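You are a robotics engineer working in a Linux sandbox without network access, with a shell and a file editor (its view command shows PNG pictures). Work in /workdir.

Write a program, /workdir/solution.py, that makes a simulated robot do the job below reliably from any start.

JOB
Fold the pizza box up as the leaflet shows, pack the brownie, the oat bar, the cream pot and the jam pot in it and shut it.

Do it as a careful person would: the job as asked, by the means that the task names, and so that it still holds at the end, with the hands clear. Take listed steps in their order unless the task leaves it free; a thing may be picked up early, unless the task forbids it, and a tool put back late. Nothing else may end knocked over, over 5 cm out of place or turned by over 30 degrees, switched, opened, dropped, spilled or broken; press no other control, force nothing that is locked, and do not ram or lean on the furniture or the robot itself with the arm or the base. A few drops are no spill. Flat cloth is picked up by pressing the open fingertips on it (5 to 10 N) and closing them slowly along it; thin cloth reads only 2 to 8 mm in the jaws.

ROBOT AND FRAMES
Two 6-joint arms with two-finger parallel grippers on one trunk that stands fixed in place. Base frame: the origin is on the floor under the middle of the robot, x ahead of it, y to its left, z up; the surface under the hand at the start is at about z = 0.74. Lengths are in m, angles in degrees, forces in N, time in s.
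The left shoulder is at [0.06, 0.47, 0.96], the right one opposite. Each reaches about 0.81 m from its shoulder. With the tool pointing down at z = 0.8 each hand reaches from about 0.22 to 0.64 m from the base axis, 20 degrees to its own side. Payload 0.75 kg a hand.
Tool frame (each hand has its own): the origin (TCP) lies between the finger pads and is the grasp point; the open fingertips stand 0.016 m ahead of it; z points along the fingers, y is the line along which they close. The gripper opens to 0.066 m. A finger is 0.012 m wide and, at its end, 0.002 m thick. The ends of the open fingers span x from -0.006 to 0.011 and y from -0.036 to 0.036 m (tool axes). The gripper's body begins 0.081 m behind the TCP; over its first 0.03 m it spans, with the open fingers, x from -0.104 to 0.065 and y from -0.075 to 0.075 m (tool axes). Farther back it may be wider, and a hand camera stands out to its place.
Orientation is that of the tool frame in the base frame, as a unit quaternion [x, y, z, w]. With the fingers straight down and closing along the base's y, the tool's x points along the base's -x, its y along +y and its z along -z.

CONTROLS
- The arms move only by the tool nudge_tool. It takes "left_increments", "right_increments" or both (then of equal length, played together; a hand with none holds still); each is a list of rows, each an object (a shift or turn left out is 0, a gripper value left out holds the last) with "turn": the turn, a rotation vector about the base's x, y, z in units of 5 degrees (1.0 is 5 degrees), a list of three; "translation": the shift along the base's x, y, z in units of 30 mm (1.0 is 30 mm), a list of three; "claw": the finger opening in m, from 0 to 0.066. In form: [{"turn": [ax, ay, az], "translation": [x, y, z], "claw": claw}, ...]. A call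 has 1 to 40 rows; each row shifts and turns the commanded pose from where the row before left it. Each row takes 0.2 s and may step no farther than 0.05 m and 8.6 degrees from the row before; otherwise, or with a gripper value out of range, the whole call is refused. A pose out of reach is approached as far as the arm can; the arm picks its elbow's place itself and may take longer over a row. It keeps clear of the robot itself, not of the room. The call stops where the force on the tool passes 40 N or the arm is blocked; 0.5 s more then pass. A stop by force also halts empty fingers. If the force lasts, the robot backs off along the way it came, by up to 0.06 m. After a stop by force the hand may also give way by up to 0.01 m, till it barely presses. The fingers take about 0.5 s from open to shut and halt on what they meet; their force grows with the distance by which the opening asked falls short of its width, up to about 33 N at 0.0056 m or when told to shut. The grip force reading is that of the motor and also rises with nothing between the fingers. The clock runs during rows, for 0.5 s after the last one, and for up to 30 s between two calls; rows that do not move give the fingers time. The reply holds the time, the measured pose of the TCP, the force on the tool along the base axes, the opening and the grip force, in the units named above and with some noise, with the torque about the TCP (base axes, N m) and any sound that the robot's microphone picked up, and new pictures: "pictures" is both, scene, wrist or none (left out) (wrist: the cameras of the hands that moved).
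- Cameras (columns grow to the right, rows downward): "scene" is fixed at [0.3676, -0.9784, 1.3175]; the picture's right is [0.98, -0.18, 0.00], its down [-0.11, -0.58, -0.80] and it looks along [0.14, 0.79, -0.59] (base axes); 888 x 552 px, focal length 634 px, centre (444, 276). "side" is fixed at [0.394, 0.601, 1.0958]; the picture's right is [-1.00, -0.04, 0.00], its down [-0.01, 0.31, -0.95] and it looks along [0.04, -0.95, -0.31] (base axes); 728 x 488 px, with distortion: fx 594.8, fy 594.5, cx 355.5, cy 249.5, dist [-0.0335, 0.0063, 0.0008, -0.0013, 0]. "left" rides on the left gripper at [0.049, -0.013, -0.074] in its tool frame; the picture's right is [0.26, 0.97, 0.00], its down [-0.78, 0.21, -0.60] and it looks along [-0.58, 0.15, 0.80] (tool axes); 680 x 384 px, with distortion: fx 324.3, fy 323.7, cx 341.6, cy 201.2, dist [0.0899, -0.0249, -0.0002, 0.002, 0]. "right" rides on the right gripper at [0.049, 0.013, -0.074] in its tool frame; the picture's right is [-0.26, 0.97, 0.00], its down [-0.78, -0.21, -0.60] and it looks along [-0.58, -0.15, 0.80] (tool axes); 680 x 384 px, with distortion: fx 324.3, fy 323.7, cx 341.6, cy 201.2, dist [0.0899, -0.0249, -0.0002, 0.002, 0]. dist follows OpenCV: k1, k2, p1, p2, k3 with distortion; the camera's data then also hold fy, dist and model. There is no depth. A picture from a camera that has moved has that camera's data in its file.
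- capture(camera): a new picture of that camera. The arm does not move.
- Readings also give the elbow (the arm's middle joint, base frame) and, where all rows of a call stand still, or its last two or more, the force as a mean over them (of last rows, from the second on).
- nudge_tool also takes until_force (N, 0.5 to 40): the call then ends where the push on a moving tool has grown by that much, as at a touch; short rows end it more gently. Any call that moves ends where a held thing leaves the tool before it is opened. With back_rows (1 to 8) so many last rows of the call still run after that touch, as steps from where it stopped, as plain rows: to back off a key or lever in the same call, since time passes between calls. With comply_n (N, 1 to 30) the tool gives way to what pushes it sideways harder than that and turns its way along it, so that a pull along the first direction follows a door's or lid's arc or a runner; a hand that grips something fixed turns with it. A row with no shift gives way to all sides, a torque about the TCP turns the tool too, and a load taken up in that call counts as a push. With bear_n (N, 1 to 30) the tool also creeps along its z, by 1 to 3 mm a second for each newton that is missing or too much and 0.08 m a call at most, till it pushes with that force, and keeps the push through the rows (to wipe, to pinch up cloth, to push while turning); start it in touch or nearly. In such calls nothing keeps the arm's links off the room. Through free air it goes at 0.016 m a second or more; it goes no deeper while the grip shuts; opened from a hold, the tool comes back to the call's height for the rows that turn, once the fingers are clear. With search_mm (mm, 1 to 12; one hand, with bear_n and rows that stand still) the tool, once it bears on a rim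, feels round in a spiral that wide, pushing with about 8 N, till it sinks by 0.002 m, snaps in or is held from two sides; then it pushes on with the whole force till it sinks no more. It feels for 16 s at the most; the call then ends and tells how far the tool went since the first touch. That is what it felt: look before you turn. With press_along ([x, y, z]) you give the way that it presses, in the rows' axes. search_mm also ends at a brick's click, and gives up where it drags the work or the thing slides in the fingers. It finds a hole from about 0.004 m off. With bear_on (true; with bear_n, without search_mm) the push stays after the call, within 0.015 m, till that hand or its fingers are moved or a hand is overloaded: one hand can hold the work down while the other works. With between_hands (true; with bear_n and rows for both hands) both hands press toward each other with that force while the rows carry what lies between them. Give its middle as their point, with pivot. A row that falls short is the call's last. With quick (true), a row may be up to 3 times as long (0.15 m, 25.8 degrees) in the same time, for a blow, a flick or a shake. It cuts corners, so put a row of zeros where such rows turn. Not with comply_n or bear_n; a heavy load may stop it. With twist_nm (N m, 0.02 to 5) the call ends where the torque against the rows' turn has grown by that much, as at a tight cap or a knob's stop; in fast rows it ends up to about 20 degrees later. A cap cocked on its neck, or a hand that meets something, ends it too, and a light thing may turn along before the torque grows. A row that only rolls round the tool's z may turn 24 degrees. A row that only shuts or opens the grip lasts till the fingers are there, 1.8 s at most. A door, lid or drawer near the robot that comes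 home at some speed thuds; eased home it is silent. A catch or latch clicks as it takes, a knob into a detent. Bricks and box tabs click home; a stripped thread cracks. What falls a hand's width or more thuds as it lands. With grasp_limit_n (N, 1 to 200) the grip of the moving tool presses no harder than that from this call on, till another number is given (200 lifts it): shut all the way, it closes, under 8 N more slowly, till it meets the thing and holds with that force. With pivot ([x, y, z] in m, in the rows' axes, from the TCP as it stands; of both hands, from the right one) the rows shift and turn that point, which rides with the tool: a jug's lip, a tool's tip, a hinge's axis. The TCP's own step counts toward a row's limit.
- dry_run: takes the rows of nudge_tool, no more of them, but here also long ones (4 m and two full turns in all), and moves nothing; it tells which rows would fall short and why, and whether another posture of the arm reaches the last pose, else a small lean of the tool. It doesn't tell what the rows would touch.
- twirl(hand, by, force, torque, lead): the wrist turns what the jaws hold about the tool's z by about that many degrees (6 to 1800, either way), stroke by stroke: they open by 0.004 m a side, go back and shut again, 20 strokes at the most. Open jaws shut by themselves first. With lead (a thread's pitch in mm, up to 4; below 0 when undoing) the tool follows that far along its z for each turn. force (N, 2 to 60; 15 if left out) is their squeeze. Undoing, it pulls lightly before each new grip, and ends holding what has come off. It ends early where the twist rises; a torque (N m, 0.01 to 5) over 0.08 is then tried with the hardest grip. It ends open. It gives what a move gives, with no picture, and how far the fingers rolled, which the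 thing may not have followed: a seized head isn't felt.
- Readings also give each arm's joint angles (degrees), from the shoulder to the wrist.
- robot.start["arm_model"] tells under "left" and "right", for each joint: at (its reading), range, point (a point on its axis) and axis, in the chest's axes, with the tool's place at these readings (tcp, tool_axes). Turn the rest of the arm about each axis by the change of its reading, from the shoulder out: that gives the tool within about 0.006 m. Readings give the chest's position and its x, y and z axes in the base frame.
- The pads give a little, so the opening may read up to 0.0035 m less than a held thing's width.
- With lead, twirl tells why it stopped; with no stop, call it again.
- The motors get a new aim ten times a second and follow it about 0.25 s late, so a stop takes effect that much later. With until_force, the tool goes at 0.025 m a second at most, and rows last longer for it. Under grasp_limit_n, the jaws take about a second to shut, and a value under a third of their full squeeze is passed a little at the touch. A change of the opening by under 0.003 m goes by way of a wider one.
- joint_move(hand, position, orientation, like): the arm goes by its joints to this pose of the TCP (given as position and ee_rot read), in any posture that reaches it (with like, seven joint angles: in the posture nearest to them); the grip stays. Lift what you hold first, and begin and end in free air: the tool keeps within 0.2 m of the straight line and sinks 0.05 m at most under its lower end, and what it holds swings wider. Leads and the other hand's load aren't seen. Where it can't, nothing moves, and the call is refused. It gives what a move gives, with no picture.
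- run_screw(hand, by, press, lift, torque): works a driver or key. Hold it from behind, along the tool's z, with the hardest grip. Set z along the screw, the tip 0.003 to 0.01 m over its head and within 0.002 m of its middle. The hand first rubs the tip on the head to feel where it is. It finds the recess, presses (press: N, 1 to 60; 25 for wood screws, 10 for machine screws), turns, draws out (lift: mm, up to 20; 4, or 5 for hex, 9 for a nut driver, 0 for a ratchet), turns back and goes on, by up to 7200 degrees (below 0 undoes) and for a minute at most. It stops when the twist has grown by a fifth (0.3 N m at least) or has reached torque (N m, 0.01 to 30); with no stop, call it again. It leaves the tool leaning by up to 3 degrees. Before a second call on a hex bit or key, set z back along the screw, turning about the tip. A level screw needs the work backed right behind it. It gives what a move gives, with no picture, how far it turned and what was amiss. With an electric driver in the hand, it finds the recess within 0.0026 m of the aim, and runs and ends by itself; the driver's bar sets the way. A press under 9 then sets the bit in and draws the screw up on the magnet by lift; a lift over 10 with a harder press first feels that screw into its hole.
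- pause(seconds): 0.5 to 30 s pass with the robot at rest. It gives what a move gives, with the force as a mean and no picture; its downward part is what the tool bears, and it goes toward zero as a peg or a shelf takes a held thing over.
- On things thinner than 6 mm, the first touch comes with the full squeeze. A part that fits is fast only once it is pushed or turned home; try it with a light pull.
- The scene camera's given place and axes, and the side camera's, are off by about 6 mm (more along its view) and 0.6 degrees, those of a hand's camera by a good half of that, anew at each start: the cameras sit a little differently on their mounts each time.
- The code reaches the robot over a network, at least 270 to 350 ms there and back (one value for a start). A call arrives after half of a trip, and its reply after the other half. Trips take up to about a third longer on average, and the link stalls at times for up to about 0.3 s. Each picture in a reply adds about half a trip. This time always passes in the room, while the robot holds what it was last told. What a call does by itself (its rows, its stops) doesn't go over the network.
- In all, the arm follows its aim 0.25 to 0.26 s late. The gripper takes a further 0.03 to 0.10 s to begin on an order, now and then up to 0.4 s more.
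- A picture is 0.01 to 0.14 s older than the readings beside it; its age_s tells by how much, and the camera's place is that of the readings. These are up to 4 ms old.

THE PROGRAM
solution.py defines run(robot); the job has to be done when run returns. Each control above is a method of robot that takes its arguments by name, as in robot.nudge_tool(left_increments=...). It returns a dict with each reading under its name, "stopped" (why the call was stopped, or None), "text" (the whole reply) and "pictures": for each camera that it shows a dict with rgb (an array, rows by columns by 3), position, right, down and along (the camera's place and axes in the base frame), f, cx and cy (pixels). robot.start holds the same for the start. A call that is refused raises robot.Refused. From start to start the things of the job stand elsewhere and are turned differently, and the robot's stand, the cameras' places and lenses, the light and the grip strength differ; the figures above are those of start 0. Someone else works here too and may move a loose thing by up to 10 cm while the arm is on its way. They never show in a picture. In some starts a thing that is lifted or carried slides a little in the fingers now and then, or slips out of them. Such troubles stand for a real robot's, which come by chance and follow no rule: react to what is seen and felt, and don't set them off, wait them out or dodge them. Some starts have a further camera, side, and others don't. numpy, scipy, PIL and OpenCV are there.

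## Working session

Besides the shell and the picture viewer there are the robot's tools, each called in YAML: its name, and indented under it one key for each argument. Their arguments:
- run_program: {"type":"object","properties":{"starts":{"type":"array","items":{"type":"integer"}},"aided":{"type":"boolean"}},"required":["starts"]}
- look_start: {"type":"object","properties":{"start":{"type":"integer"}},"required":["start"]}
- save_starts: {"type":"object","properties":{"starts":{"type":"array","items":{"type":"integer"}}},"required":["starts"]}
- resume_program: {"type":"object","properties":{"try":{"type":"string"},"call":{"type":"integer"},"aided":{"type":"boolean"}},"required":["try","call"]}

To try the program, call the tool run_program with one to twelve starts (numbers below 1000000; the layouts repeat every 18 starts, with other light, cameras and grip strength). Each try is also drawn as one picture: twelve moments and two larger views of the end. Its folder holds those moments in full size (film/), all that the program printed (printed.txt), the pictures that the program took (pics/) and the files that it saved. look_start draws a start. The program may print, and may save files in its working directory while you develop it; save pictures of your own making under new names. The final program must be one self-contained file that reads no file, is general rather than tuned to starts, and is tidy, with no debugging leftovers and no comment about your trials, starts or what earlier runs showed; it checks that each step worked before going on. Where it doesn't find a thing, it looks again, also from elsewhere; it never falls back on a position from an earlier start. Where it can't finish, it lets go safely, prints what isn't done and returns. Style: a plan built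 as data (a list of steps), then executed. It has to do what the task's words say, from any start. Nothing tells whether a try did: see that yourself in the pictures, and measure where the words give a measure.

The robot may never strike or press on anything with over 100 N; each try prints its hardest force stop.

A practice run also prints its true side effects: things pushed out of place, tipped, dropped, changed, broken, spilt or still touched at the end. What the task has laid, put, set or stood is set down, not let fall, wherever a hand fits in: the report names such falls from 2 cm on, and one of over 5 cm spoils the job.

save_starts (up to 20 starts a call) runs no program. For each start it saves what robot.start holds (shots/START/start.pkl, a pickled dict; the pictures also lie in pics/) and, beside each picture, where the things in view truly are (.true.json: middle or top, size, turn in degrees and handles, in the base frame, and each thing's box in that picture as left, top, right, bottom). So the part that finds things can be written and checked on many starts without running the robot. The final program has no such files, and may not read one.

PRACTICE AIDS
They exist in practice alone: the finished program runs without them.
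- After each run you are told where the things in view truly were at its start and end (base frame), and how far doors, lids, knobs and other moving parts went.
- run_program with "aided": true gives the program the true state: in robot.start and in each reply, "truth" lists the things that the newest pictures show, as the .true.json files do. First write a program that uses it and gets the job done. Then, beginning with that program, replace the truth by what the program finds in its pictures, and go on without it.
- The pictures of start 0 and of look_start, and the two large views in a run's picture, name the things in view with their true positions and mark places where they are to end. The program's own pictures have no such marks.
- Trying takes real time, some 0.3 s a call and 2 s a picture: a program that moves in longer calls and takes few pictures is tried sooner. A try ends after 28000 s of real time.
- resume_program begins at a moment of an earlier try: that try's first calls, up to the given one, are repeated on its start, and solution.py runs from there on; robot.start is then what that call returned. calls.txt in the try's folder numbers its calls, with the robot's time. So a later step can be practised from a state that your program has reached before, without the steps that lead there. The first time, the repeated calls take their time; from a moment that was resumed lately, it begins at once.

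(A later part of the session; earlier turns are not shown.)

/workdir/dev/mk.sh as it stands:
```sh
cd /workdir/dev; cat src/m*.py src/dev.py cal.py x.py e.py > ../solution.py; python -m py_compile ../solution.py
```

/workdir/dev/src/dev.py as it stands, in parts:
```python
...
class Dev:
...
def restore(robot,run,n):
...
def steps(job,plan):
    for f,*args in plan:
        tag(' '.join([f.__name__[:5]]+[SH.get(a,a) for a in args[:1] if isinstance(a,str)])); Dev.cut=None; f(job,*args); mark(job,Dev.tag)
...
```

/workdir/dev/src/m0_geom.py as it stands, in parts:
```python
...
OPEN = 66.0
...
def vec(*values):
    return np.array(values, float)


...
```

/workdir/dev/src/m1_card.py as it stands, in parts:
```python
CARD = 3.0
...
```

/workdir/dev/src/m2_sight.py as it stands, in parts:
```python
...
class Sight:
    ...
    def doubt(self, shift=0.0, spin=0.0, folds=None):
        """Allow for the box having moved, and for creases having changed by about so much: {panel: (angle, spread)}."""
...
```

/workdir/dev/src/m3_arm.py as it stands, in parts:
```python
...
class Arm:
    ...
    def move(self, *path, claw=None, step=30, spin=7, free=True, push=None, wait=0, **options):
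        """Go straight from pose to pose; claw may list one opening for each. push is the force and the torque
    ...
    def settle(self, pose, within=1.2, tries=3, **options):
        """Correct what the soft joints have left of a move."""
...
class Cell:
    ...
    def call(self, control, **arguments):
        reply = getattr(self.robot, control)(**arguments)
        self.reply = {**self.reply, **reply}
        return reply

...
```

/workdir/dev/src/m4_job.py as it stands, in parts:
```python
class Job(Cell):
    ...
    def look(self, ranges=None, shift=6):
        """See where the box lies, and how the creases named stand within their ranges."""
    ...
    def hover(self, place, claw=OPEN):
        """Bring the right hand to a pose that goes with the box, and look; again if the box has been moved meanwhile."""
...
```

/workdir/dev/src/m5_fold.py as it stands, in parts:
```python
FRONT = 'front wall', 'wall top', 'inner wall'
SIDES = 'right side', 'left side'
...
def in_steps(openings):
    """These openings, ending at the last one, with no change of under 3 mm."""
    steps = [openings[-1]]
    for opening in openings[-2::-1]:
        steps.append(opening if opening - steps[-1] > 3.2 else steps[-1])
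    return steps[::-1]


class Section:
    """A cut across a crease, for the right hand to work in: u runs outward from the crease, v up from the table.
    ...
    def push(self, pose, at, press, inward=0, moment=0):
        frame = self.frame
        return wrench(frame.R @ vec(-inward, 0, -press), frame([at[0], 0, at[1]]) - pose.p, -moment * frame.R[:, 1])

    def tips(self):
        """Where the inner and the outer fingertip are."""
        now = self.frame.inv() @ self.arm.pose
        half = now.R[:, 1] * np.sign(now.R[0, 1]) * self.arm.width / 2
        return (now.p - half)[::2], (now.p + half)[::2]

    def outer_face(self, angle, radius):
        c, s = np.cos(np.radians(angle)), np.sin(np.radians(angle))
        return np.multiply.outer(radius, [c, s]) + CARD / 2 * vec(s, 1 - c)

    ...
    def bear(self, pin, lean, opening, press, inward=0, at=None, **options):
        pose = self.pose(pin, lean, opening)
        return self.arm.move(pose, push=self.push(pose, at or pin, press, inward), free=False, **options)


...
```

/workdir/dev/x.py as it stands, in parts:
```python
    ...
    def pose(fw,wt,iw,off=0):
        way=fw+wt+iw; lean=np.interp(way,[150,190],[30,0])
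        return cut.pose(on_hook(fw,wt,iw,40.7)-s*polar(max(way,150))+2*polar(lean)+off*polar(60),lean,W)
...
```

```bash
cd /workdir/dev; cat src/m5_fold.py
```

```text
FRONT = 'front wall', 'wall top', 'inner wall'
SIDES = 'right side', 'left side'
# For each flap: its length from the crease, where along the crease the hand takes it, and how far the hand may lean.
FLAPS = {'right side': (43.3, 0, 42), 'left side': (43.3, 0, 42), 'wall top': (47.7, 0, 42), 'front wall': (44.6, 0, 42),
         'right lid wing': (35.8, 236, 39), 'left lid wing': (35.8, -236, 39), 'lid flap': (33.4, 0, 39)}


def wrench(force, lever, torque=0):
    return np.r_[force, np.cross(lever, force) + torque]


def in_steps(openings):
    """These openings, ending at the last one, with no change of under 3 mm."""
    steps = [openings[-1]]
    for opening in openings[-2::-1]:
        steps.append(opening if opening - steps[-1] > 3.2 else steps[-1])
    return steps[::-1]


class Section:
    """A cut across a crease, for the right hand to work in: u runs outward from the crease, v up from the table.
    The inner fingertip is the pin that holds the card down; the hand's lean is toward it."""

    def __init__(self, job, name):
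        self.job, self.arm, self.name = job, job.right, name
        self.length, self.along, self.most = FLAPS[name]
        self.side = min((1, -1), key=self.strain)

    def strain(self, side):
        self.side = side
        return max(abs(q[5]) + 100 * miss for q, miss in (self.arm.solve(self.pose((-10, 4), lean, 50)) for lean in (0, self.most)))

    @property
    def frame(self):
        panel = PANELS[self.name]
        R = np.array([panel.out, np.cross(Z, panel.out), Z]).T
        return self.job.sight.box @ Pose(panel.crease * [1, 1, 0] + self.along * R[:, 1], R)

    def pose(self, pin, lean, opening):
        R = turn(-Y, lean)
        return self.frame @ Pose(vec(pin[0], 0, pin[1]) + R[:, 0] * opening / 2, R @ down(90 * self.side))

    def astride(self, angle, radius):
        """The pose with the fingers either side of the flap, reaching to that radius."""
        R = turn(-Y, angle - 90)
        return self.frame @ Pose(2.5 * Z + R[:, 2] * radius, R @ down(90 * self.side))

    def push(self, pose, at, press, inward=0, moment=0):
        frame = self.frame
        return wrench(frame.R @ vec(-inward, 0, -press), frame([at[0], 0, at[1]]) - pose.p, -moment * frame.R[:, 1])

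    def tips(self):
        """Where the inner and the outer fingertip are."""
        now = self.frame.inv() @ self.arm.pose
        half = now.R[:, 1] * np.sign(now.R[0, 1]) * self.arm.width / 2
        return (now.p - half)[::2], (now.p + half)[::2]

    def outer_face(self, angle, radius):
        c, s = np.cos(np.radians(angle)), np.sin(np.radians(angle))
        return np.multiply.outer(radius, [c, s]) + CARD / 2 * vec(s, 1 - c)

    def opening(self, angle, inside, lean):
        """The opening at which the outer finger touches the flap."""
        c, s = np.cos(np.radians(lean)), np.sin(np.radians(lean))
        points = self.outer_face(angle, np.linspace(0, self.length, 60)) - [-inside, CARD]
        depth = points @ [-s, c]
        return (points @ [c, s] - 0.087 * depth)[depth >= min(0, depth.max())].max()

    def descend(self, pose, wide=0):
        out = wide * self.frame.R[:, 0]
        self.arm.move(pose + 62 * Z + out, pose + 30 * Z + out, pose + 13 * Z, step=15)
        self.arm.settle(pose + 6 * Z, tries=2)
        self.arm.move(pose + 0.5 * Z, step=4, free=False)

    def bear(self, pin, lean, opening, press, inward=0, at=None, **options):
        pose = self.pose(pin, lean, opening)
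        return self.arm.move(pose, push=self.push(pose, at or pin, press, inward), free=False, **options)


def prise(cut, inside):
    """Get the outer fingertip below the edge of a flap that lies flat: lift the edge a little by friction, let go,
    and use the gap that the crease leaves. Returns the pin's place and the lean with both fingertips down."""
    arm, pin = cut.arm, (-inside, CARD)
    cut.descend(cut.pose((-inside, 5), -4.3, OPEN))
    cut.bear((-inside, 5), -4.3, OPEN, 16, at=(OPEN - inside, 0), wait=2)
    table = cut.tips()[1][1]
    cut.bear(pin, -0.7, OPEN, 22, wait=1)
    card = cut.tips()[0][1]
    pin, opening = (-inside, card), inside + cut.length - 2.5
    level = -np.degrees((card - table) / opening)
    cut.bear(pin, level, OPEN, 24, wait=2)
    cut.bear(pin, level, opening, 24, claw=opening - 14, wait=5, grasp_limit_n=8)
    opening = arm.width
    wide = min(OPEN, opening + 4)
    cut.bear(pin, level + 3.2 * cut.length / opening, opening, 24)
    cut.bear(pin, level + 3.2 * cut.length / opening, wide, 24, claw=wide, wait=2)
    cut.bear(pin, level, wide, 24, wait=1)
    return pin, level, opening


def bite(cut, inside, start, end):
    """Fold a flap from one angle to another with one hand: the pin holds the card, the outer finger takes
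    the flap's edge, and the hand leans and shuts so as to follow it."""
    job, arm = cut.job, cut.arm
    most = min(cut.most, np.degrees(np.arcsin(min(1, 23 / inside))))
    press, inward = (24, 5) if start < 45 else (21, 3)
    if start < 3.5 and cut.name != 'front wall':
        pin, level, opening = prise(cut, inside)
    else:
        pin, level, opening = (-inside, 3.4), -2 if start < 12 else -0.5, cut.opening(start, inside, 0) - 1
        cut.descend(cut.pose(pin, level, OPEN), 9 if start < 12 and cut.name == 'front wall' else 0)
        cut.bear(pin, level, OPEN, press, wait=2)
    if start < 25:
        cut.bear(pin, level, opening, press, inward, claw=opening - 13, wait=3, grasp_limit_n=11)
        if start < 12 and cut.name != 'front wall':
            inside = arm.width + 2 - cut.length
    angles = np.linspace(start, end, int((end - start) / 5) + 2)[1:]
    leans = np.minimum(most, level + 0.96 * cut.length / (cut.length + min(inside, 18)) * (angles - start))
    openings = np.array([cut.opening(angle, inside, lean) - 1 for angle, lean in zip(angles, leans)])
    short = np.maximum(np.interp(leans, [8, 25], [7, 0.5 if start >= 12 else 7]), np.interp(angles, [90, 115], [0, 2.5]))
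    claws = np.array(in_steps([arm.claw, *(openings - short)])[1:])
    for part, grip in ((leans <= 10, 10), ((leans > 10) & (leans <= 24), 7), ((leans > 24) & (leans < most), 4), (leans >= most, 7)):
        if part.any():
            path, lean = [cut.pose(pin, *stage) for stage in zip(leans[part], openings[part])], leans[part][-1]
            reply = arm.move(*path, claw=claws[part], push=cut.push(path[-1], pin, press, inward, 100 + 3 * lean), free=False, grasp_limit_n=grip, wait=2 * part[-1])
            if reply['stopped']:
                break
    else:
        job.call('pause', seconds=8 if end > 100 else 2)
    wide = min(OPEN, max(arm.width + 12, cut.opening(0.62 * (end - 13.5), inside, lean) + 8))
    openings = np.linspace(arm.width, wide, max(2, int((wide - arm.width) / 5)) + 1)[1:]
    path = [arm.goal] * 3 + [cut.pose(pin, lean, opening) for opening in openings]
    arm.move(*path, claw=[arm.claw] * 3 + [*openings], push=cut.push(arm.goal, pin, 13), free=False, grasp_limit_n=5)
    arm.move(arm.goal, arm.goal + 3 * Z, arm.goal + 45 * turn(-cut.frame.R[:, 1], lean / 2) @ Z, cut.pose((-25, 85), 0, OPEN), claw=[wide] * 3 + [OPEN], grasp_limit_n=200)


def fold(job, name, least, most):
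    """Fold a flap, over to most at the farthest, till it stays at least so far up by itself."""
    for _ in range(8):
        if job.sight.angles[name] >= least:
            return
        keep_station(job)
        cut = Section(job, name)
        job.hover(lambda: cut.pose((-25, 85), 0, OPEN))
        start = max(0, job.sight.angles[name])
        u, v = cut.outer_face(start, cut.length)
        inside = 4.5 if name == 'front wall' and start < 12 else min(22 if start < 12 else 46, 60.5 - u + 0.087 * v)
        rolled = start + 42 * (1 + min(inside, 18) / cut.length) + 4
        bite(cut, inside, start, min(most, rolled if rolled < 80 else 130 if inside < 30 else 180))
        ranges = {name: (-2, 110)}
        if 'side' in name:
            ranges.update({ear: (-34, 4) for ear in NAMES if PANELS[ear].parent == name})
        if name == 'front wall':
            ranges.update({side: (68, 94) for side in SIDES})
        job.look(ranges, 10)
    raise Trouble(f'the {name} does not stay up')


def swing_ear(job, name, start, end):
    """Turn an ear about its upright crease: the pin stands where the ear is to go, and the outer finger brings it there."""
    sight, arm = job.sight, job.right
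    inward, back = -X * (1 if 'right' in name else -1), Y * (1 if 'front' in name else -1)
    hinge = -86.5 * inward - 88 * back
    top = hinge - 40 * np.cos(np.radians(sight.angles[PANELS[name].parent])) * inward

    def way(angle):
        return np.sin(np.radians(angle)) * inward - np.cos(np.radians(angle)) * back

    pin = hinge + 36 * way(end + 10) + 4 * Z
    grips = []
    for angle in np.linspace(start, end, 15):
        face = way(angle - 90)
        touch = top + (hinge - top) * max(0, (angle - 70) / 67) + (30 + 6 * max(0, angle) / end) * way(angle) + 1.5 * face + 4 * Z
        touch = touch + face * 12 * abs(np.cross(unit(touch - pin), face)[2]) * min(1, (end - angle) / 30)
        span = np.linalg.norm(touch - pin)
        grips.append((unit(touch - pin), np.clip(span - 3.5 * min(1, span / 20), 3, OPEN)))
    ways, claws = [grip[0] for grip in grips], np.array(in_steps([grip[1] for grip in grips]))
    first = unit(ways[0] + 0.25 * (claws[0] > 50) * way(start - 90))

    def pose(line, opening, side):
        R = turn(np.cross(line, Z), 4)
        return sight.box @ Pose(pin + R @ line * opening / 2, R @ down(np.degrees(np.arctan2(line[1], line[0])) + 90 * side))

    def press(at):
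        return wrench(-12 * Z, sight.box(pin) - at.p)

    side = min((1, -1), key=lambda s: max(abs(q[5]) + 100 * miss for q, miss in (arm.solve(pose(ways[i], claws[i], s)) for i in (0, 7, 14))))
    job.hover(lambda: pose(first, OPEN, side) + 75 * Z)
    landing = pose(first, OPEN, side)
    arm.move(landing + 60 * Z, landing + 13 * Z, step=15)
    arm.settle(landing + 6 * Z, tries=2)
    arm.move(landing + 0.5 * Z, step=4, free=False)
    arm.move(landing, wait=2, push=press(landing), free=False)
    path = [pose(line, opening, side) for line, opening in zip(ways, claws)]
    arm.move(*path, claw=claws, push=press(path[-1]), free=False, wait=1, spin=5)
    job.call('pause', seconds=6 if end > 100 else 1)
    arm.move(*path[13:4:-1], claw=claws[13:4:-1], push=press(path[5]), free=False, wait=1)
    arm.move(arm.goal + 3 * Z, push=np.zeros(6), free=False)
    arm.move(arm.goal + 65 * Z, arm.goal + 75 * Z, claw=[arm.claw, OPEN], step=15)


def fold_ear(job, name, least, most):
    """Turn an ear in, over to most at the farthest, till it stays at least so far in by itself."""
    wall = PANELS[name].parent
    for _ in range(5):
        start = job.sight.angles[name]
        if start >= least:
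            return
        keep_station(job)
        end = 78 if start < 12 else most
        swing_ear(job, name, min(start, -22) if start < 12 else start - 6, end)
        job.look({wall: job.sight.angles[wall] + vec(-14, 6), name: (start - 6, 0.62 * end + 10)})
    raise Trouble(f'the {name} does not stay in')


def set_station(job, x, y, yaw):
    """Choose where the box is to lie for the next creases to be in good reach; x counts from the table's edge."""
    job.station = vec(max(job.edge + x, 400), y, yaw)


def keep_station(job):
    """Slide the box by its right side to its station, if it has strayed."""
    sight, arm = job.sight, job.right
    if job.station is None:
        return
    target = Pose([*job.station[:2], sight.box.p[2]], turn(Z, job.station[2]))
    for _ in range(4):
        if np.linalg.norm(target.p[:2] - sight.box.p[:2]) < 28 and abs(wrap(sight['box'][3] - job.station[2])) < 8:
            return
        cut = Section(job, 'right side')
        job.hover(lambda: cut.astride(90, 95))
        hold = cut.astride(sight.angles['right side'], 25)
        arm.move(hold + 40 * Z, hold, claw=30, step=10)
        arm.settle(hold)
        arm.move(arm.goal, claw=0, wait=3, free=False)
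        arm.move(target @ sight.box.inv() @ hold, step=8, spin=3, free=False, wait=2)
        arm.move(arm.goal, claw=30, wait=3, free=False)
        sight.x[sight.index['box'][[0, 1, 3]]] = job.station
        arm.move(arm.goal + 40 * Z, cut.astride(90, 95), claw=[30, OPEN])
        job.look({'right side': sight.angles['right side'] + vec(-8, 8)}, 12)
    raise Trouble('the box does not slide along')


def straighten(job, name):
    """Set a side wall upright again after its ears have pushed it out."""
    sight, arm = job.sight, job.right
    if sight.angles[name] >= 85:
        return
    cut = Section(job, name)
    job.hover(lambda: cut.astride(90, 95))
    hold = cut.astride(sight.angles[name], 25)
    arm.move(hold + 40 * Z, hold, claw=30, step=10)
    arm.move(arm.goal, claw=0, wait=3, free=False)
    arm.move(cut.astride(96, 24), spin=3, free=False, wait=3)
    arm.move(cut.astride(89, 25), cut.astride(89, 25), claw=[0, 30], spin=3, wait=3, free=False)
    arm.move(arm.goal + 40 * Z, cut.astride(90, 95), claw=[30, OPEN])
    job.look({name: (74, 96)})
```

```bash
cd /workdir/dev; cat src/dev.py; echo ------; cat cal.py; echo ------; cat x.py; echo ------; cat e.py; echo -----; cat v.py; echo ----; cat off.py
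```

```text
import pickle, time, os, traceback
np.set_printoptions(precision=1, suppress=True, linewidth=220)
SH={'right side':'RS','left side':'LS','right front ear':'RFE','left front ear':'LFE','right back ear':'RBE','left back ear':'LBE','front wall':'FW','wall top':'WT','inner wall':'IW','back wall':'BW','right lid wing':'RW','left lid wing':'LW','lid flap':'LF'}
class Dev:
    log=[]; n=0; states={}; th={}; new={}; job=None; tag=''; loud=False; cut=None; show=(); split=0
def _call(self, control, **kw):
    rep=Dev.call0(self,control,**kw); Dev.n+=1; Dev.job=self
    keep={k:v for k,v in rep.items() if k!='pictures'}
    if rep.get('pictures'): keep['pictures']={c:{**d,'rgb':cv2.imencode('.jpg',np.asarray(d['rgb']),[1,96,cv2.IMWRITE_JPEG_SAMPLING_FACTOR,cv2.IMWRITE_JPEG_SAMPLING_FACTOR_444])[1]} for c,d in rep['pictures'].items()}
    Dev.log.append((Dev.tag,keep,(control,kw,(self.sight.x.copy(),self.sight.P.copy()) if rep.get('pictures') else None),Dev.n))
    Dev.new={t['name']:t for t in rep.get('truth',[])} if rep.get('pictures') else {}; Dev.th.update(Dev.new)
    return rep
Dev.call0=Cell.call; Cell.call=_call
def truth(name): return Dev.th.get('pizza box '+name,{}).get('now',np.nan)
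def _send(self,rows,free,**kw):
    loud=Dev.loud==3 or (Dev.loud and not free and (Dev.loud==2 or 'grasp_limit_n' in kw))
    if loud and Dev.split and len(rows)>Dev.split:
        for i in range(0,len(rows),Dev.split):
            rep=_send(self,rows[i:i+Dev.split],free,**kw)
            if rep['stopped']: break
        return rep
    if loud: kw.setdefault('pictures','wrist')
    goal=self.goal; rep=Dev.send0(self,rows,free,**kw)
    extra=' | '.join(l for l in rep['text'].split('\n') if not l.startswith(('left','right','clock','chest','stopped','stops so','picture','truth')) and l.strip())[:150]
    if loud or rep["stopped"] or 'sound' in rep['text']:
        if Dev.cut and self.name=='right':
            a,b=Dev.cut.tips(); where=f"in{a} out{b} F={(self.reading('wrist_force')@Dev.cut.frame.R).round()} slid={self.job.sight.box.inv()(np.array(Dev.th['pizza box']['centre'])*1000)@PANELS[Dev.cut.name].out:.0f} q4={self.q[3]:.0f},{self.q[4]:.0f}"
        else:
            B=self.job.sight.box; now=self.pose; where=f"p={B.inv()(now.p)} d={(now.p-goal.p)@B.R} dr={rotvec(now.R@goal.R.T)@B.R} F={(self.reading('wrist_force')@B.R).round()}"
        print(Dev.n,Dev.tag,self.name[0],where,f"w={self.width:.1f} g={self.reading('finger_force'):.0f}",(rep['stopped'] or '')[:80],extra,(' '.join(f'{SH.get(n,n)}={truth(n)}' for n in Dev.show) if Dev.show else tstr()) if rep.get('pictures') else '')
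    return rep
Dev.send0=Arm.send; Arm.send=_send
def _sec(self,job,name):
    Dev.sec0(self,job,name); Dev.cut=self
Dev.sec0=Section.__init__; Section.__init__=_sec
def _look(self,ranges=None,shift=6):
    t=time.process_time(); n=Dev.n; Dev.look0(self,ranges,shift); S=self.sight
    b=Dev.th.get('pizza box'); err=f"box={S['box'][[0,1,3]].round()}"+(f" e={S['box'][:2]-np.array(b['centre'][:2])*1000}" if b else '')
    bad=' '.join(f'{SH.get(k,k)}={S.angles[k]:.0f}/{truth(k):.0f}' for k in NAMES if k in (ranges or {}) or abs(S.angles[k]-truth(k))>4)
    if ranges or Dev.n>n+2 or bad: print('  see',Dev.n,Dev.tag,'RETRY'*(Dev.n>n+2),bad,err,'t=%.0f'%self.reply['clock'])
    mark(self,None)
Dev.look0=Job.look; Job.look=_look
def tstr():
    out=' '.join(f"{SH.get(n[10:],n[10:])}={t['now']:.0f}" for n,t in sorted(Dev.th.items()) if 'now' in t and abs(t['now'])>.5)
    if 'pizza box' in Dev.th:
        b=Dev.th['pizza box']; out+=f" box={np.array(b['centre'])*1000} {b['yaw']} tilt={b['tilt']}"
    return out
def tag(t): Dev.tag=t
def snap(job,cam='scene'): return job.picture(cam)
def mark(job,name=''):
    S=job.sight
    Dev.states[Dev.n]=dict(x=S.x.copy(),P=S.P.copy(),reply={k:v for k,v in job.reply.items() if k!='pictures'},th=dict(Dev.th),
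        extra={k:v for k,v in vars(job).items() if k not in('robot','reply','sight','left','right') and not callable(v)},
        arms={a.name:dict(slack=a.slack,claw=a.claw,q_goal=a.q_goal,load=a.load,goal=(a.goal.p,a.goal.R),aim=(a.aim.p,a.aim.R)) for a in(job.left,job.right)})
    if name is not None: print('MARK',Dev.n,name,'t=%.0f'%job.reply['clock'])
def restore(robot,run,n):
    import glob
    d=[f for f in sorted(glob.glob(f'/workdir/runs/{run}*/states.pkl'))][0]; Dev.states=pickle.load(open(d,'rb')); st=Dev.states[n]; Dev.states={k:v for k,v in Dev.states.items() if k<=n}
    class R:
        start={**st['reply'],**robot.start}
        def __getattr__(s,k): return getattr(robot,k)
    job=Job(R()); job.sight.x,job.sight.P=st['x'],st['P']; Dev.n=n; Dev.th=st['th']; vars(job).update(st['extra'])
    for a in(job.left,job.right):
        v=dict(st['arms'][a.name]); v['goal']=Pose(*v['goal']); v['aim']=Pose(*v['aim']); vars(a).update(v)
    return job
def steps(job,plan):
    for f,*args in plan:
        tag(' '.join([f.__name__[:5]]+[SH.get(a,a) for a in args[:1] if isinstance(a,str)])); Dev.cut=None; f(job,*args); mark(job,Dev.tag)
def run(robot):
    try: main(robot)
    except Trouble as e: print('TROUBLE',Dev.n,Dev.tag,e)
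    finally:
        print('END',tstr())
        Dev.log.append(('start',dict(robot.start),None,-1))
        pickle.dump(Dev.log,open('log.pkl','wb')); pickle.dump(Dev.states,open('states.pkl','wb'))


------

------
def polar(angle):
    return vec(np.cos(np.radians(angle)), np.sin(np.radians(angle)))
def on_hook(fw,wt,iw,r):
    return vec(0,1.5)+43.1*polar(fw)+7*polar(fw+wt)+r*polar(fw+wt+iw)+1.5*polar(fw+wt+iw-90)
def roll_in(job,s=9,W=54):
    S=job.sight; arm=job.right; cut=Section(job,'front wall'); a,h,i=(S.angles[n] for n in FRONT)
    def pose(fw,wt,iw,off=0):
        way=fw+wt+iw; lean=np.interp(way,[150,190],[30,0])
        return cut.pose(on_hook(fw,wt,iw,40.7)-s*polar(max(way,150))+2*polar(lean)+off*polar(60),lean,W)
    job.hover(lambda: pose(a,h,i,30),claw=W)
    arm.move(pose(a,h,i,30),pose(a,h,i,8),step=12,claw=W); arm.settle(pose(a,h,i,4))
    Dev.loud=3; Dev.show=FRONT+('right front ear','left front ear')+SIDES
    for st in[(a+1,h+12,9),(62,h+16,10),(70,h+21,11),(80,77,13),(88,82,15),(93,80,16)]:
        print('want',on_hook(*st,40.7-s)); arm.move(pose(*st),step=4,wait=1)
    mark(job,'swept')
    for iw,gap in[(28,8),(40,1),(52,0),(66,0),(80,0)]:
        tip=on_hook(90,90,iw,40.7-s)-[2,0]; w=-tip[0]-0.5+gap; print('want',tip,w)
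        arm.move(cut.pose(tip,0,w),claw=w,step=3,wait=1); mark(job,None)
    arm.move(cut.pose((-9.5,12),0,10),claw=0,wait=4); mark(job,'squeezed')
    arm.move(arm.goal,claw=30,wait=3); Dev.loud=0
    arm.move(arm.goal+80*Z,step=12); snap(job); snap(job,'right'); print(tstr())
def seat(job,r=34):
    S=job.sight; arm=job.right; cut=Section(job,'front wall')
    Dev.loud=3; Dev.show=FRONT+('right front ear','left front ear')
    for iw,gap in[(22,8),(35,3),(47,1),(59,0.5)]:
        tip=on_hook(90,96,iw,r)-[2,0]; w=-tip[0]-0.5+gap; print('want',tip,w)
        for _ in range(3):
            if not arm.move(cut.pose(tip,0,w),claw=w,step=3,wait=1)['stopped'] and cut.tips()[0][1]<tip[1]+2.5: break
    mark(job,'low')
    for w in (16,12,8):
        arm.move(cut.pose((1.5-w,12),0,w),claw=w-2,wait=2,free=False)
    arm.move(arm.goal,claw=0,wait=3,free=False); mark(job,'squeezed')
    arm.move(arm.goal,claw=0,wait=4,free=False,grasp_limit_n=4)
    arm.move(arm.goal,claw=20,wait=3,free=False,grasp_limit_n=200); Dev.loud=0
    arm.move(arm.goal+80*Z,step=12); snap(job); snap(job,'right'); print(tstr())
------
def main(robot):
    job=restore(robot,'066_start0',411); arm=job.right; cut=Section(job,'front wall')
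    Dev.loud=3; Dev.show=FRONT+('right front ear',)
    cut.bear((-7.4,12),0,8.5,14,wait=2)
    cut.bear((-7.4,10),0,8.5,24,wait=3)
    cut.bear((-7.4,8),0,8.5,29,wait=3)
    cut.bear((-7.4,8),8,8.5,20,wait=3)
    cut.bear((-7.4,10),0,8.5,0,wait=3)
    arm.move(arm.goal,claw=20,wait=3,free=False,grasp_limit_n=200); Dev.loud=0
    arm.move(arm.goal+80*Z,step=12); snap(job); snap(job,'right'); print(tstr())
-----
# usage: v.py run cols width  n:cam[:x0,y0,x1,y1] ...
import sys,glob
from util import *
r=sys.argv[1].split('_'); run=sorted(glob.glob(f'/workdir/runs/{int(r[0]):03d}_*'+(f'start{r[1]}' if r[1:] else '')))[0]; cols,w=int(sys.argv[2]),int(sys.argv[3])
log=pickle.load(open(run+'/log.pkl','rb')); ims=[]
ent={e[3] if len(e)>3 else i+1:e for i,e in enumerate(log)}
for a in sys.argv[4:]:
    t=a.split(':'); cam={'r':'right','l':'left','s':'scene','d':'side'}[t[1]]
    ns=[int(t[0])] if '-' not in t[0] else range(int(t[0].split('-')[0]),int(t[0].split('-')[1])+1)
    for n in ns:
        if n not in ent or cam not in ent[n][1].get('pictures',{}): continue
        im=ent[n][1]['pictures'][cam]['rgb']; im=(im if im.ndim==3 else cv2.imdecode(im,1))[:,:,::-1]
        if len(t)>2: c=list(map(int,t[2].split(','))); im=im[c[1]:c[3],c[0]:c[2]]
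        im=(255*(im/255.)**.8).astype(np.uint8)
        im=cv2.resize(im,(w,int(im.shape[0]*w/im.shape[1])),interpolation=cv2.INTER_AREA if w<im.shape[1] else cv2.INTER_CUBIC)
        cv2.putText(im,f'{n} {ent[n][0]}',(4,16),0,.55,(0,0,255),2); ims.append(im)
h=max(i.shape[0] for i in ims); ims=[np.pad(i,((0,h-i.shape[0]),(0,0),(0,0))) for i in ims]
while len(ims)%cols: ims.append(np.zeros_like(ims[0]))
cv2.imwrite('/workdir/dev/a.png',np.vstack([np.hstack(ims[r:r+cols]) for r in range(0,len(ims),cols)]))
----
import sys,pickle,glob,time
exec(''.join(open(f).read() for f in sorted(glob.glob('/workdir/dev/src/m*.py'))+['/workdir/dev/x.py']))
np.set_printoptions(precision=1,suppress=True,linewidth=200)
def load(rn):
    return pickle.load(open(sorted(glob.glob(f'/workdir/runs/{rn}*'))[0]+'/log.pkl','rb'))
def cell(log):
    class R: start={**pickle.load(open('/workdir/shots/0/start.pkl','rb')),**log[-1][1]}
    return Job(R)
def pic(job,e,cam=None,state=True):
    job.reply={**job.reply,**e[1]}; cam=cam or list(e[1]['pictures'])[0]
    if state and e[2][2]: job.sight.x,job.sight.P=(a.copy() for a in e[2][2])
    d=e[1]['pictures'][cam]; d={**d,'rgb':d['rgb'] if d['rgb'].ndim==3 else cv2.imdecode(d['rgb'],1)}
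    return Picture(cam,d,None if cam=='scene' else getattr(job,cam).q)
def tr(e): return {t['name'].replace('pizza box ',''):t for t in e[1].get('truth',[])}
```

```bash
cd /workdir; ls runs | tail -30; cat runs/067*/printed.txt; echo; cat runs/066*/printed.txt; echo; cat runs/065*/printed.txt; ls start0 start0/pics; ls shots; ls shots/0 shots/0/pics
```

```text
039_start0
040_start0
041_start0
042_start0
043_start0
044_start0
045_start0
046_start0
047_start0
048_start0
049_start0
049_start3
050_start0
051_start0
052_start0
053_start0
054_start0
055_start0
056_start0
057_start0
058_start0
059_start0
060_start0
061_start0
062_start0
063_start0
064_start0
065_start0
066_start0
067_start0
412  r in[-6.7 13.1] out[ 1.8 13.1] F=[ 4. -5. 15.] slid=0 q4=-2,53 w=8.5 g=18   FW=89.9 WT=72.1 IW=108.1 RFE=89.6
413  r in[-7.  10.7] out[ 1.5 10.8] F=[ 7. -8. 23.] slid=0 q4=-2,52 w=8.5 g=18  heard: click, click FW=90.4 WT=80.3 IW=100.3 RFE=89.8
414  r in[-7.2  8.6] out[1.3 8.7] F=[ 6. -4. 24.] slid=-1 q4=-2,51 w=8.5 g=19   FW=90.4 WT=80.3 IW=100.2 RFE=89.9
415  r in[-9.8  3.7] out[-0.9  4.9] F=[11. -9. 15.] slid=-3 q4=7,44 w=8.9 g=33   FW=90.6 WT=80.7 IW=99.9 RFE=89.9
416  r in[-8.4  7.4] out[-0.3  7.4] F=[-5.  5.  1.] slid=-2 q4=-1,53 w=8.1 g=32   FW=89.6 WT=80.6 IW=100.0 RFE=89.6
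417  r in[-14.6   7.5] out[5.8 7.5] F=[ 1. -1.  0.] slid=-2 q4=-1,53 w=20.4 g=0   FW=89.4 WT=80.3 IW=98.6 RFE=89.6
FW=89 IW=99 LBE=78 LFE=90 LS=90 RBE=74 RFE=90 RS=90 WT=80 box=[ 434. -296.  742.] 168.0 tilt=0
END FW=89 IW=99 LBE=78 LFE=90 LS=90 RBE=74 RFE=90 RS=90 WT=80 box=[ 434. -296.  742.] 168.0 tilt=0

want [-39.7  29.2] 47.18607876896026
401 seat r in[-39.7  29.8] out[ 7.3 29.9] F=[ 1. -1.  5.] slid=-1 q4=-2,53 w=47.0 g=0   FW=89.1 WT=97.6 IW=18.8 RFE=91.1 LFE=91.6
want [-35.6  22.7] 38.10586753863792
402 seat r in[-34.1  24.3] out[ 4.  24.5] F=[-3.  5.  7.] slid=1 q4=-1,53 w=38.1 g=0   FW=89.6 WT=98.1 IW=27.9 RFE=90.5 LFE=90.1
want [-30.6  17.6] 31.12131731981849
403 seat r in[-31.8  15.1] out[ 0. 15.] F=[ 2. -4.  2.] slid=-3 q4=-2,53 w=31.8 g=1 stopped in row 4 (right hand): the held thing left the tool; the commanded pose   FW=89.4 WT=97.0 IW=46.0 RFE=89.6 LFE=89.6
404 seat r in[-30.6  15.3] out[-1.  15.2] F=[ 6. -6. -1.] slid=-3 q4=-2,52 w=29.6 g=3   FW=88.2 WT=97.0 IW=49.7 RFE=89.5 LFE=89.5
want [-24.7  13.7] 24.690135847316657
405 seat r in[-25.8  17.8] out[ 2.3 18. ] F=[ 1. -1. -0.] slid=-1 q4=-1,52 w=28.1 g=2 stopped in row 3 (right hand): the held thing left the tool; the commanded pose   FW=88.3 WT=96.7 IW=49.5 RFE=89.5 LFE=89.5
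406 seat r in[-23.3  16.4] out[ 0.  16.5] F=[-5.  5.  4.] slid=-3 q4=-2,52 w=23.3 g=4   FW=88.4 WT=97.5 IW=57.1 RFE=89.5 LFE=89.5
407 seat r in[-24.5  13.4] out[ 0.3 13.4] F=[ 1. -1.  5.] slid=-2 q4=-2,52 w=24.8 g=1   FW=88.4 WT=96.6 IW=58.0 RFE=89.5 LFE=89.5
MARK 407 low t=780
408 seat r in[-18.1  13.5] out[ 0.  13.4] F=[-8.  6. 10.] slid=-2 q4=-2,53 w=18.1 g=26   FW=88.4 WT=85.4 IW=78.2 RFE=89.5 LFE=89.5
409 seat r in[-12.1  13.5] out[ 0.8 13.5] F=[1. 0. 1.] slid=-3 q4=-1,53 w=12.9 g=0 stopped in row 3 (right hand): the held thing left the tool; the commanded pose   FW=89.7 WT=70.0 IW=107.7 RFE=89.6 LFE=89.6
410 seat r in[-7.9 13.3] out[ 0.6 13.3] F=[-6.  4.  3.] slid=-1 q4=-2,53 w=8.5 g=19   FW=89.9 WT=71.0 IW=109.2 RFE=89.6 LFE=89.6
411 seat r in[-7.4 13.4] out[ 1.1 13.4] F=[-5.  4.  2.] slid=-1 q4=-2,53 w=8.5 g=18   FW=89.9 WT=71.1 IW=109.1 RFE=89.6 LFE=89.6
MARK 411 squeezed t=788
412 seat r in[-6.9 13.4] out[ 1.6 13.4] F=[-5.  4.  3.] slid=-1 q4=-2,53 w=8.5 g=18   FW=89.9 WT=71.2 IW=109.0 RFE=89.6 LFE=89.6
413 seat r in[-14.3  13.4] out[ 9.  13.4] F=[ 1. -1.  0.] slid=6 q4=-2,53 w=23.3 g=0   FW=87.7 WT=73.1 IW=85.7 RFE=89.4 LFE=89.4
FW=55 IW=63 LBE=78 LFE=86 LS=88 RBE=74 RFE=87 RS=90 WT=56 box=[ 432. -298.  741.] 168.0 tilt=0
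MARK 416 seat t=796
END FW=55 IW=63 LBE=78 LFE=86 LS=88 RBE=74 RFE=87 RS=90 WT=56 box=[ 432. -298.  741.] 168.0 tilt=0

  see 391 roll_  RFE=79/87 LFE=73/85 box=[ 435. -294.  169.] e=[-0.9  0.6] t=749
want [ 3.5 70. ]
395 roll_ r in[ 8.9 73.7] out[ 55.4 100.3] F=[ 3. -4.  0.] slid=-0 q4=37,41 w=53.6 g=0   FW=50.5 WT=64.8 IW=8.0 RFE=87.1 LFE=84.9 RS=90.0 LS=87.4
want [-6.1 67.9]
396 roll_ r in[-2.7 68. ] out[43.7 94.9] F=[ 6. -8. -2.] slid=-0 q4=39,40 w=53.6 g=0   FW=56.6 WT=72.4 IW=9.2 RFE=87.3 LFE=85.4 RS=89.8 LS=86.8
want [-17.6  63.2]
397 roll_ r in[-15.1  64.6] out[31.5 91. ] F=[ 5. -6. -3.] slid=-0 q4=39,39 w=53.6 g=0   FW=66.6 WT=74.6 IW=9.6 RFE=88.0 LFE=86.6 RS=89.6 LS=86.4
want [-29.9  53.7]
398 roll_ r in[-27.8  58.9] out[23.9 72.8] F=[-4.  6.  2.] slid=-2 q4=15,46 w=53.6 g=0   FW=75.6 WT=77.3 IW=9.7 RFE=88.6 LFE=87.8 RS=89.6 LS=86.3
want [-37.1  44.5]
399 roll_ r in[-35.7  45.6] out[18.2 49.2] F=[-6.  5.  3.] slid=-2 q4=2,53 w=54.0 g=0   FW=82.5 WT=87.4 IW=12.7 RFE=89.1 LFE=91.2 RS=89.6 LS=88.1
want [-40.7  41.9]
400 roll_ r in[-38.7  42.3] out[15.3 43. ] F=[-6.  5.  3.] slid=-3 q4=-1,55 w=54.0 g=0   FW=85.2 WT=90.2 IW=12.4 RFE=89.3 LFE=89.2 RS=89.6 LS=88.7
MARK 400 swept t=766
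want [-37.7  31. ] 45.193646037806815
401 roll_ r in[-37.6  31.4] out[ 7.2 31.4] F=[ 2. -1.  6.] slid=0 q4=-2,54 w=44.8 g=0   FW=89.1 WT=97.3 IW=17.0 RFE=91.0 LFE=92.0 RS=90.1 LS=90.2
want [-34.2  25.4] 34.74779026140141
402 roll_ r in[-32.3  27.3] out[ 2.9 27.4] F=[-3.  6.  8.] slid=1 q4=-1,54 w=35.2 g=2   FW=89.6 WT=98.1 IW=26.1 RFE=90.4 LFE=90.5 RS=90.1 LS=90.2
want [-29.7  20.5] 29.198484898233442
403 roll_ r in[-29.7  22.5] out[ 2.9 22.8] F=[ 3. -5.  1.] slid=1 q4=-2,52 w=32.6 g=1 stopped in row 4 (right hand): the held thing left the tool; the commanded pose   FW=90.0 WT=97.5 IW=36.3 RFE=89.6 LFE=89.6 RS=90.1 LS=90.2
want [-23.3  16.3] 22.763869771966764
404 roll_ r in[-25.2  22.7] out[-1.9 22.8] F=[-1. -0.  2.] slid=-4 q4=-2,53 w=23.3 g=1 stopped in row 2 (right hand): the held thing left the tool; the commanded pose   FW=90.0 WT=97.2 IW=50.4 RFE=89.6 LFE=89.6 RS=90.1 LS=90.2
want [-16.   13.6] 15.481858861560001
405 roll_ r in[-16.7  23. ] out[ 1.1 23.2] F=[-10.   8.  14.] slid=-2 q4=-2,53 w=17.8 g=16   FW=88.5 WT=96.9 IW=60.9 RFE=89.5 LFE=89.5 RS=90.1 LS=90.1
406 roll_ r in[-12.6  22.7] out[ 4.8 22.9] F=[-14.   9.  25.] slid=2 q4=-2,53 w=17.4 g=33   FW=88.5 WT=96.2 IW=62.0 RFE=89.5 LFE=89.5 RS=90.1 LS=90.1
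MARK 406 squeezed t=778
407 roll_ r in[-19.1  22.8] out[11.2 23.1] F=[-1.  0.  0.] slid=8 q4=-2,53 w=30.3 g=2   FW=87.3 WT=89.8 IW=49.8 RFE=89.4 LFE=89.4 RS=90.1 LS=89.9
FW=55 IW=34 LBE=78 LFE=86 LS=88 RBE=74 RFE=87 RS=90 WT=56 box=[ 433. -292.  741.] 169.0 tilt=0
MARK 410 roll_ t=784
END FW=55 IW=34 LBE=78 LFE=86 LS=88 RBE=74 RFE=87 RS=90 WT=56 box=[ 433. -292.  741.] 169.0 tilt=0
start0:
pics

start0/pics:
000_left.json
000_left.png
000_right.json
000_right.png
000_scene.json
000_scene.png
000_side.json
000_side.png
0
1
10
11
12
13
14
15
16
17
2
3
4
5
6
7
8
9
shots/0:
pics
start.pkl

shots/0/pics:
000_left.json
000_left.png
000_left.true.json
000_right.json
000_right.png
000_right.true.json
000_scene.json
000_scene.png
000_scene.true.json
000_side.json
000_side.png
000_side.true.json
```

View /workdir/start0/pics/000_scene.png

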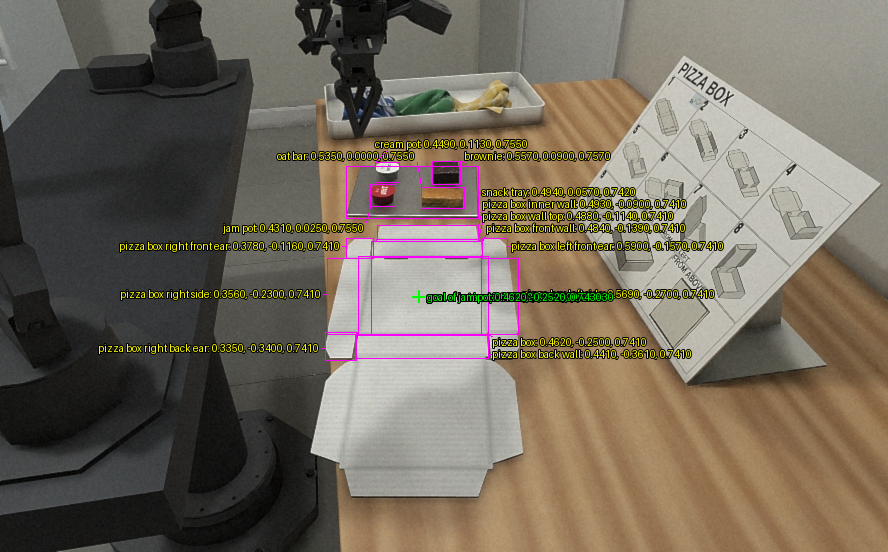

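```bash
cd /workdir/dev; python - <<'E'
import re
s=open('src/m5_fold.py').read()
s=s.replace("""    leans = np.minimum(most, level + 0.96 * cut.length / (cut.length + min(inside, 18)) * (angles - start))
    openings = np.array([cut.opening(angle, inside, lean) - 1 for angle, lean in zip(angles, leans)])
    short = np.maximum(np.interp(leans, [8, 25], [7, 0.5 if start >= 12 else 7]), np.interp(angles, [90, 115], [0, 2.5]))
    claws = np.array(in_steps([arm.claw, *(openings - short)])[1:])
    for part, grip in ((leans <= 10, 10), ((leans > 10) & (leans <= 24), 7), ((leans > 24) & (leans < most), 4), (leans >= most, 7)):
""","""    rising = np.minimum(most, level + 0.96 * cut.length / (cut.length + min(inside, 18)) * (angles - start))
    flat = [np.degrees(np.arctan2(*(cut.outer_face(angle, cut.length - 11) - pin)[::-1])) for angle in angles]
    leans = np.where(angles > 135, np.minimum(rising, flat), rising)
    openings = np.array([cut.opening(angle, inside, lean) - 1 for angle, lean in zip(angles, leans)])
    short = np.maximum(np.interp(rising, [8, 25], [7, 0.5 if start >= 12 else 7]), np.interp(angles, [90, 115, 150, 165], [0, 2.5, 2.5, 0]))
    claws = np.array(in_steps([arm.claw, *(openings - short)])[1:])
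    for part, grip in ((rising <= 10, 10), ((rising > 10) & (rising <= 24), 7), ((rising > 24) & (rising < most), 4), (rising >= most, 7)):
""")
s=s.replace("""        job.call('pause', seconds=8 if end > 100 else 2)
    wide =""","""        job.call('pause', seconds=8 if end > 100 else 2)
    if lean < most and end > 135:
        lean = most
        arm.move(cut.pose(pin, lean, arm.width), push=cut.push(arm.goal, pin, press), free=False, spin=4)
    wide =""")
s=s.replace("""        if name == 'front wall':
            ranges.update""","""        if name == 'wall top':
            job.sight.doubt(folds={'inner wall': (7 * (start > 12), 3)})
        if name == 'front wall':
            ranges.update""")
s+='''


def polar(angle):
    return vec(np.cos(np.radians(angle)), np.sin(np.radians(angle)))


def on_hook(wall, top, inner, radius):
    """A point on the inner wall's outer face, in the front wall's section."""
    return vec(0, CARD / 2) + 43.1 * polar(wall) + 7 * polar(wall + top) + radius * polar(wall + top + inner) + CARD / 2 * polar(wall + top + inner - 90)


def roll_in(job):
    """Bring the inner wall over the ears and down with one finger, while the other stands behind the front wall;
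    pinch the two walls together and press the tabs home."""
    arm, cut, opening = job.right, Section(job, 'front wall'), 54
    wall, top, inner = (job.sight.angles[name] for name in FRONT)

    def behind(angles, clear=0):
        way = sum(angles)
        lean = np.interp(way, [150, 190], [30, 0])
        return cut.pose(on_hook(*angles, 40.7) - 9 * polar(max(way, 150)) + 2 * polar(lean) + clear * polar(60), lean, opening)

    start = wall, top, inner
    job.hover(lambda: behind(start, 30), claw=opening)
    arm.move(behind(start, 30), behind(start, 8), step=12, claw=opening)
    arm.settle(behind(start, 4))
    for angles in [(wall + 1, top + 12, 9), (62, top + 16, 10), (70, top + 21, 11), (80, 77, 13), (88, 82, 15), (93, 80, 16)]:
        arm.move(behind(angles), step=4, wait=1)
    for inner, gap in [(22, 8), (35, 3), (47, 1), (59, 0.5)]:
        tip = on_hook(90, 96, inner, 34) - [2, 0]
        opening = gap - 0.5 - tip[0]
        for _ in range(3):
            if not arm.move(cut.pose(tip, 0, opening), claw=opening, step=3, wait=1)['stopped'] and cut.tips()[0][1] < tip[1] + 2.5:
                break
    for opening in (16, 12, 8):
        for _ in range(3):
            if not arm.move(cut.pose((1.5 - opening, 12), 0, opening), claw=opening - 2, wait=2, free=False)['stopped']:
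                break
    clicks = 0
    for press, lean in ((14, 0), (24, 0), (28, 0), (24, 8)):
        clicks += cut.bear((-7.4, 10), lean, 8.5, press, wait=3)['text'].count('click')
        if clicks >= 2:
            break
    cut.bear((-7.4, 10), 0, 8.5, 0, wait=3)
    arm.move(arm.goal, claw=20 if clicks else 56, wait=3, free=False)
    arm.move(arm.goal + 60 * Z, cut.pose((-25, 85), 0, OPEN), claw=[arm.claw, OPEN], step=12)
    job.sight.doubt(folds={'front wall': (89.5, 0.5), 'wall top': (81, 1), 'inner wall': (99, 1), 'right front ear': (89.5, 0.5), 'left front ear': (89.5, 0.5)})
    job.look({side: (84, 94) for side in SIDES})
'''
open('src/m5_fold.py','w').write(s)
open('x.py','w').write('\n')
open('e.py','w').write('''
def main(robot):
    job=restore(robot,'064_start0',388); arm=job.right
    Dev.loud=2; Dev.show=FRONT
    steps(job,[(roll_in,)]); Dev.loud=0
    steps(job,[(set_station,95,-350,198),(keep_station,)])
    Dev.loud=1; Dev.show=('right lid wing',)
    steps(job,[(fold,'right lid wing',90,168)]); Dev.loud=0
    steps(job,[(fold,'left lid wing',90,168),(fold,'lid flap',97,176)])
''')
E
sh mk.sh
```

```text
(no output)
```

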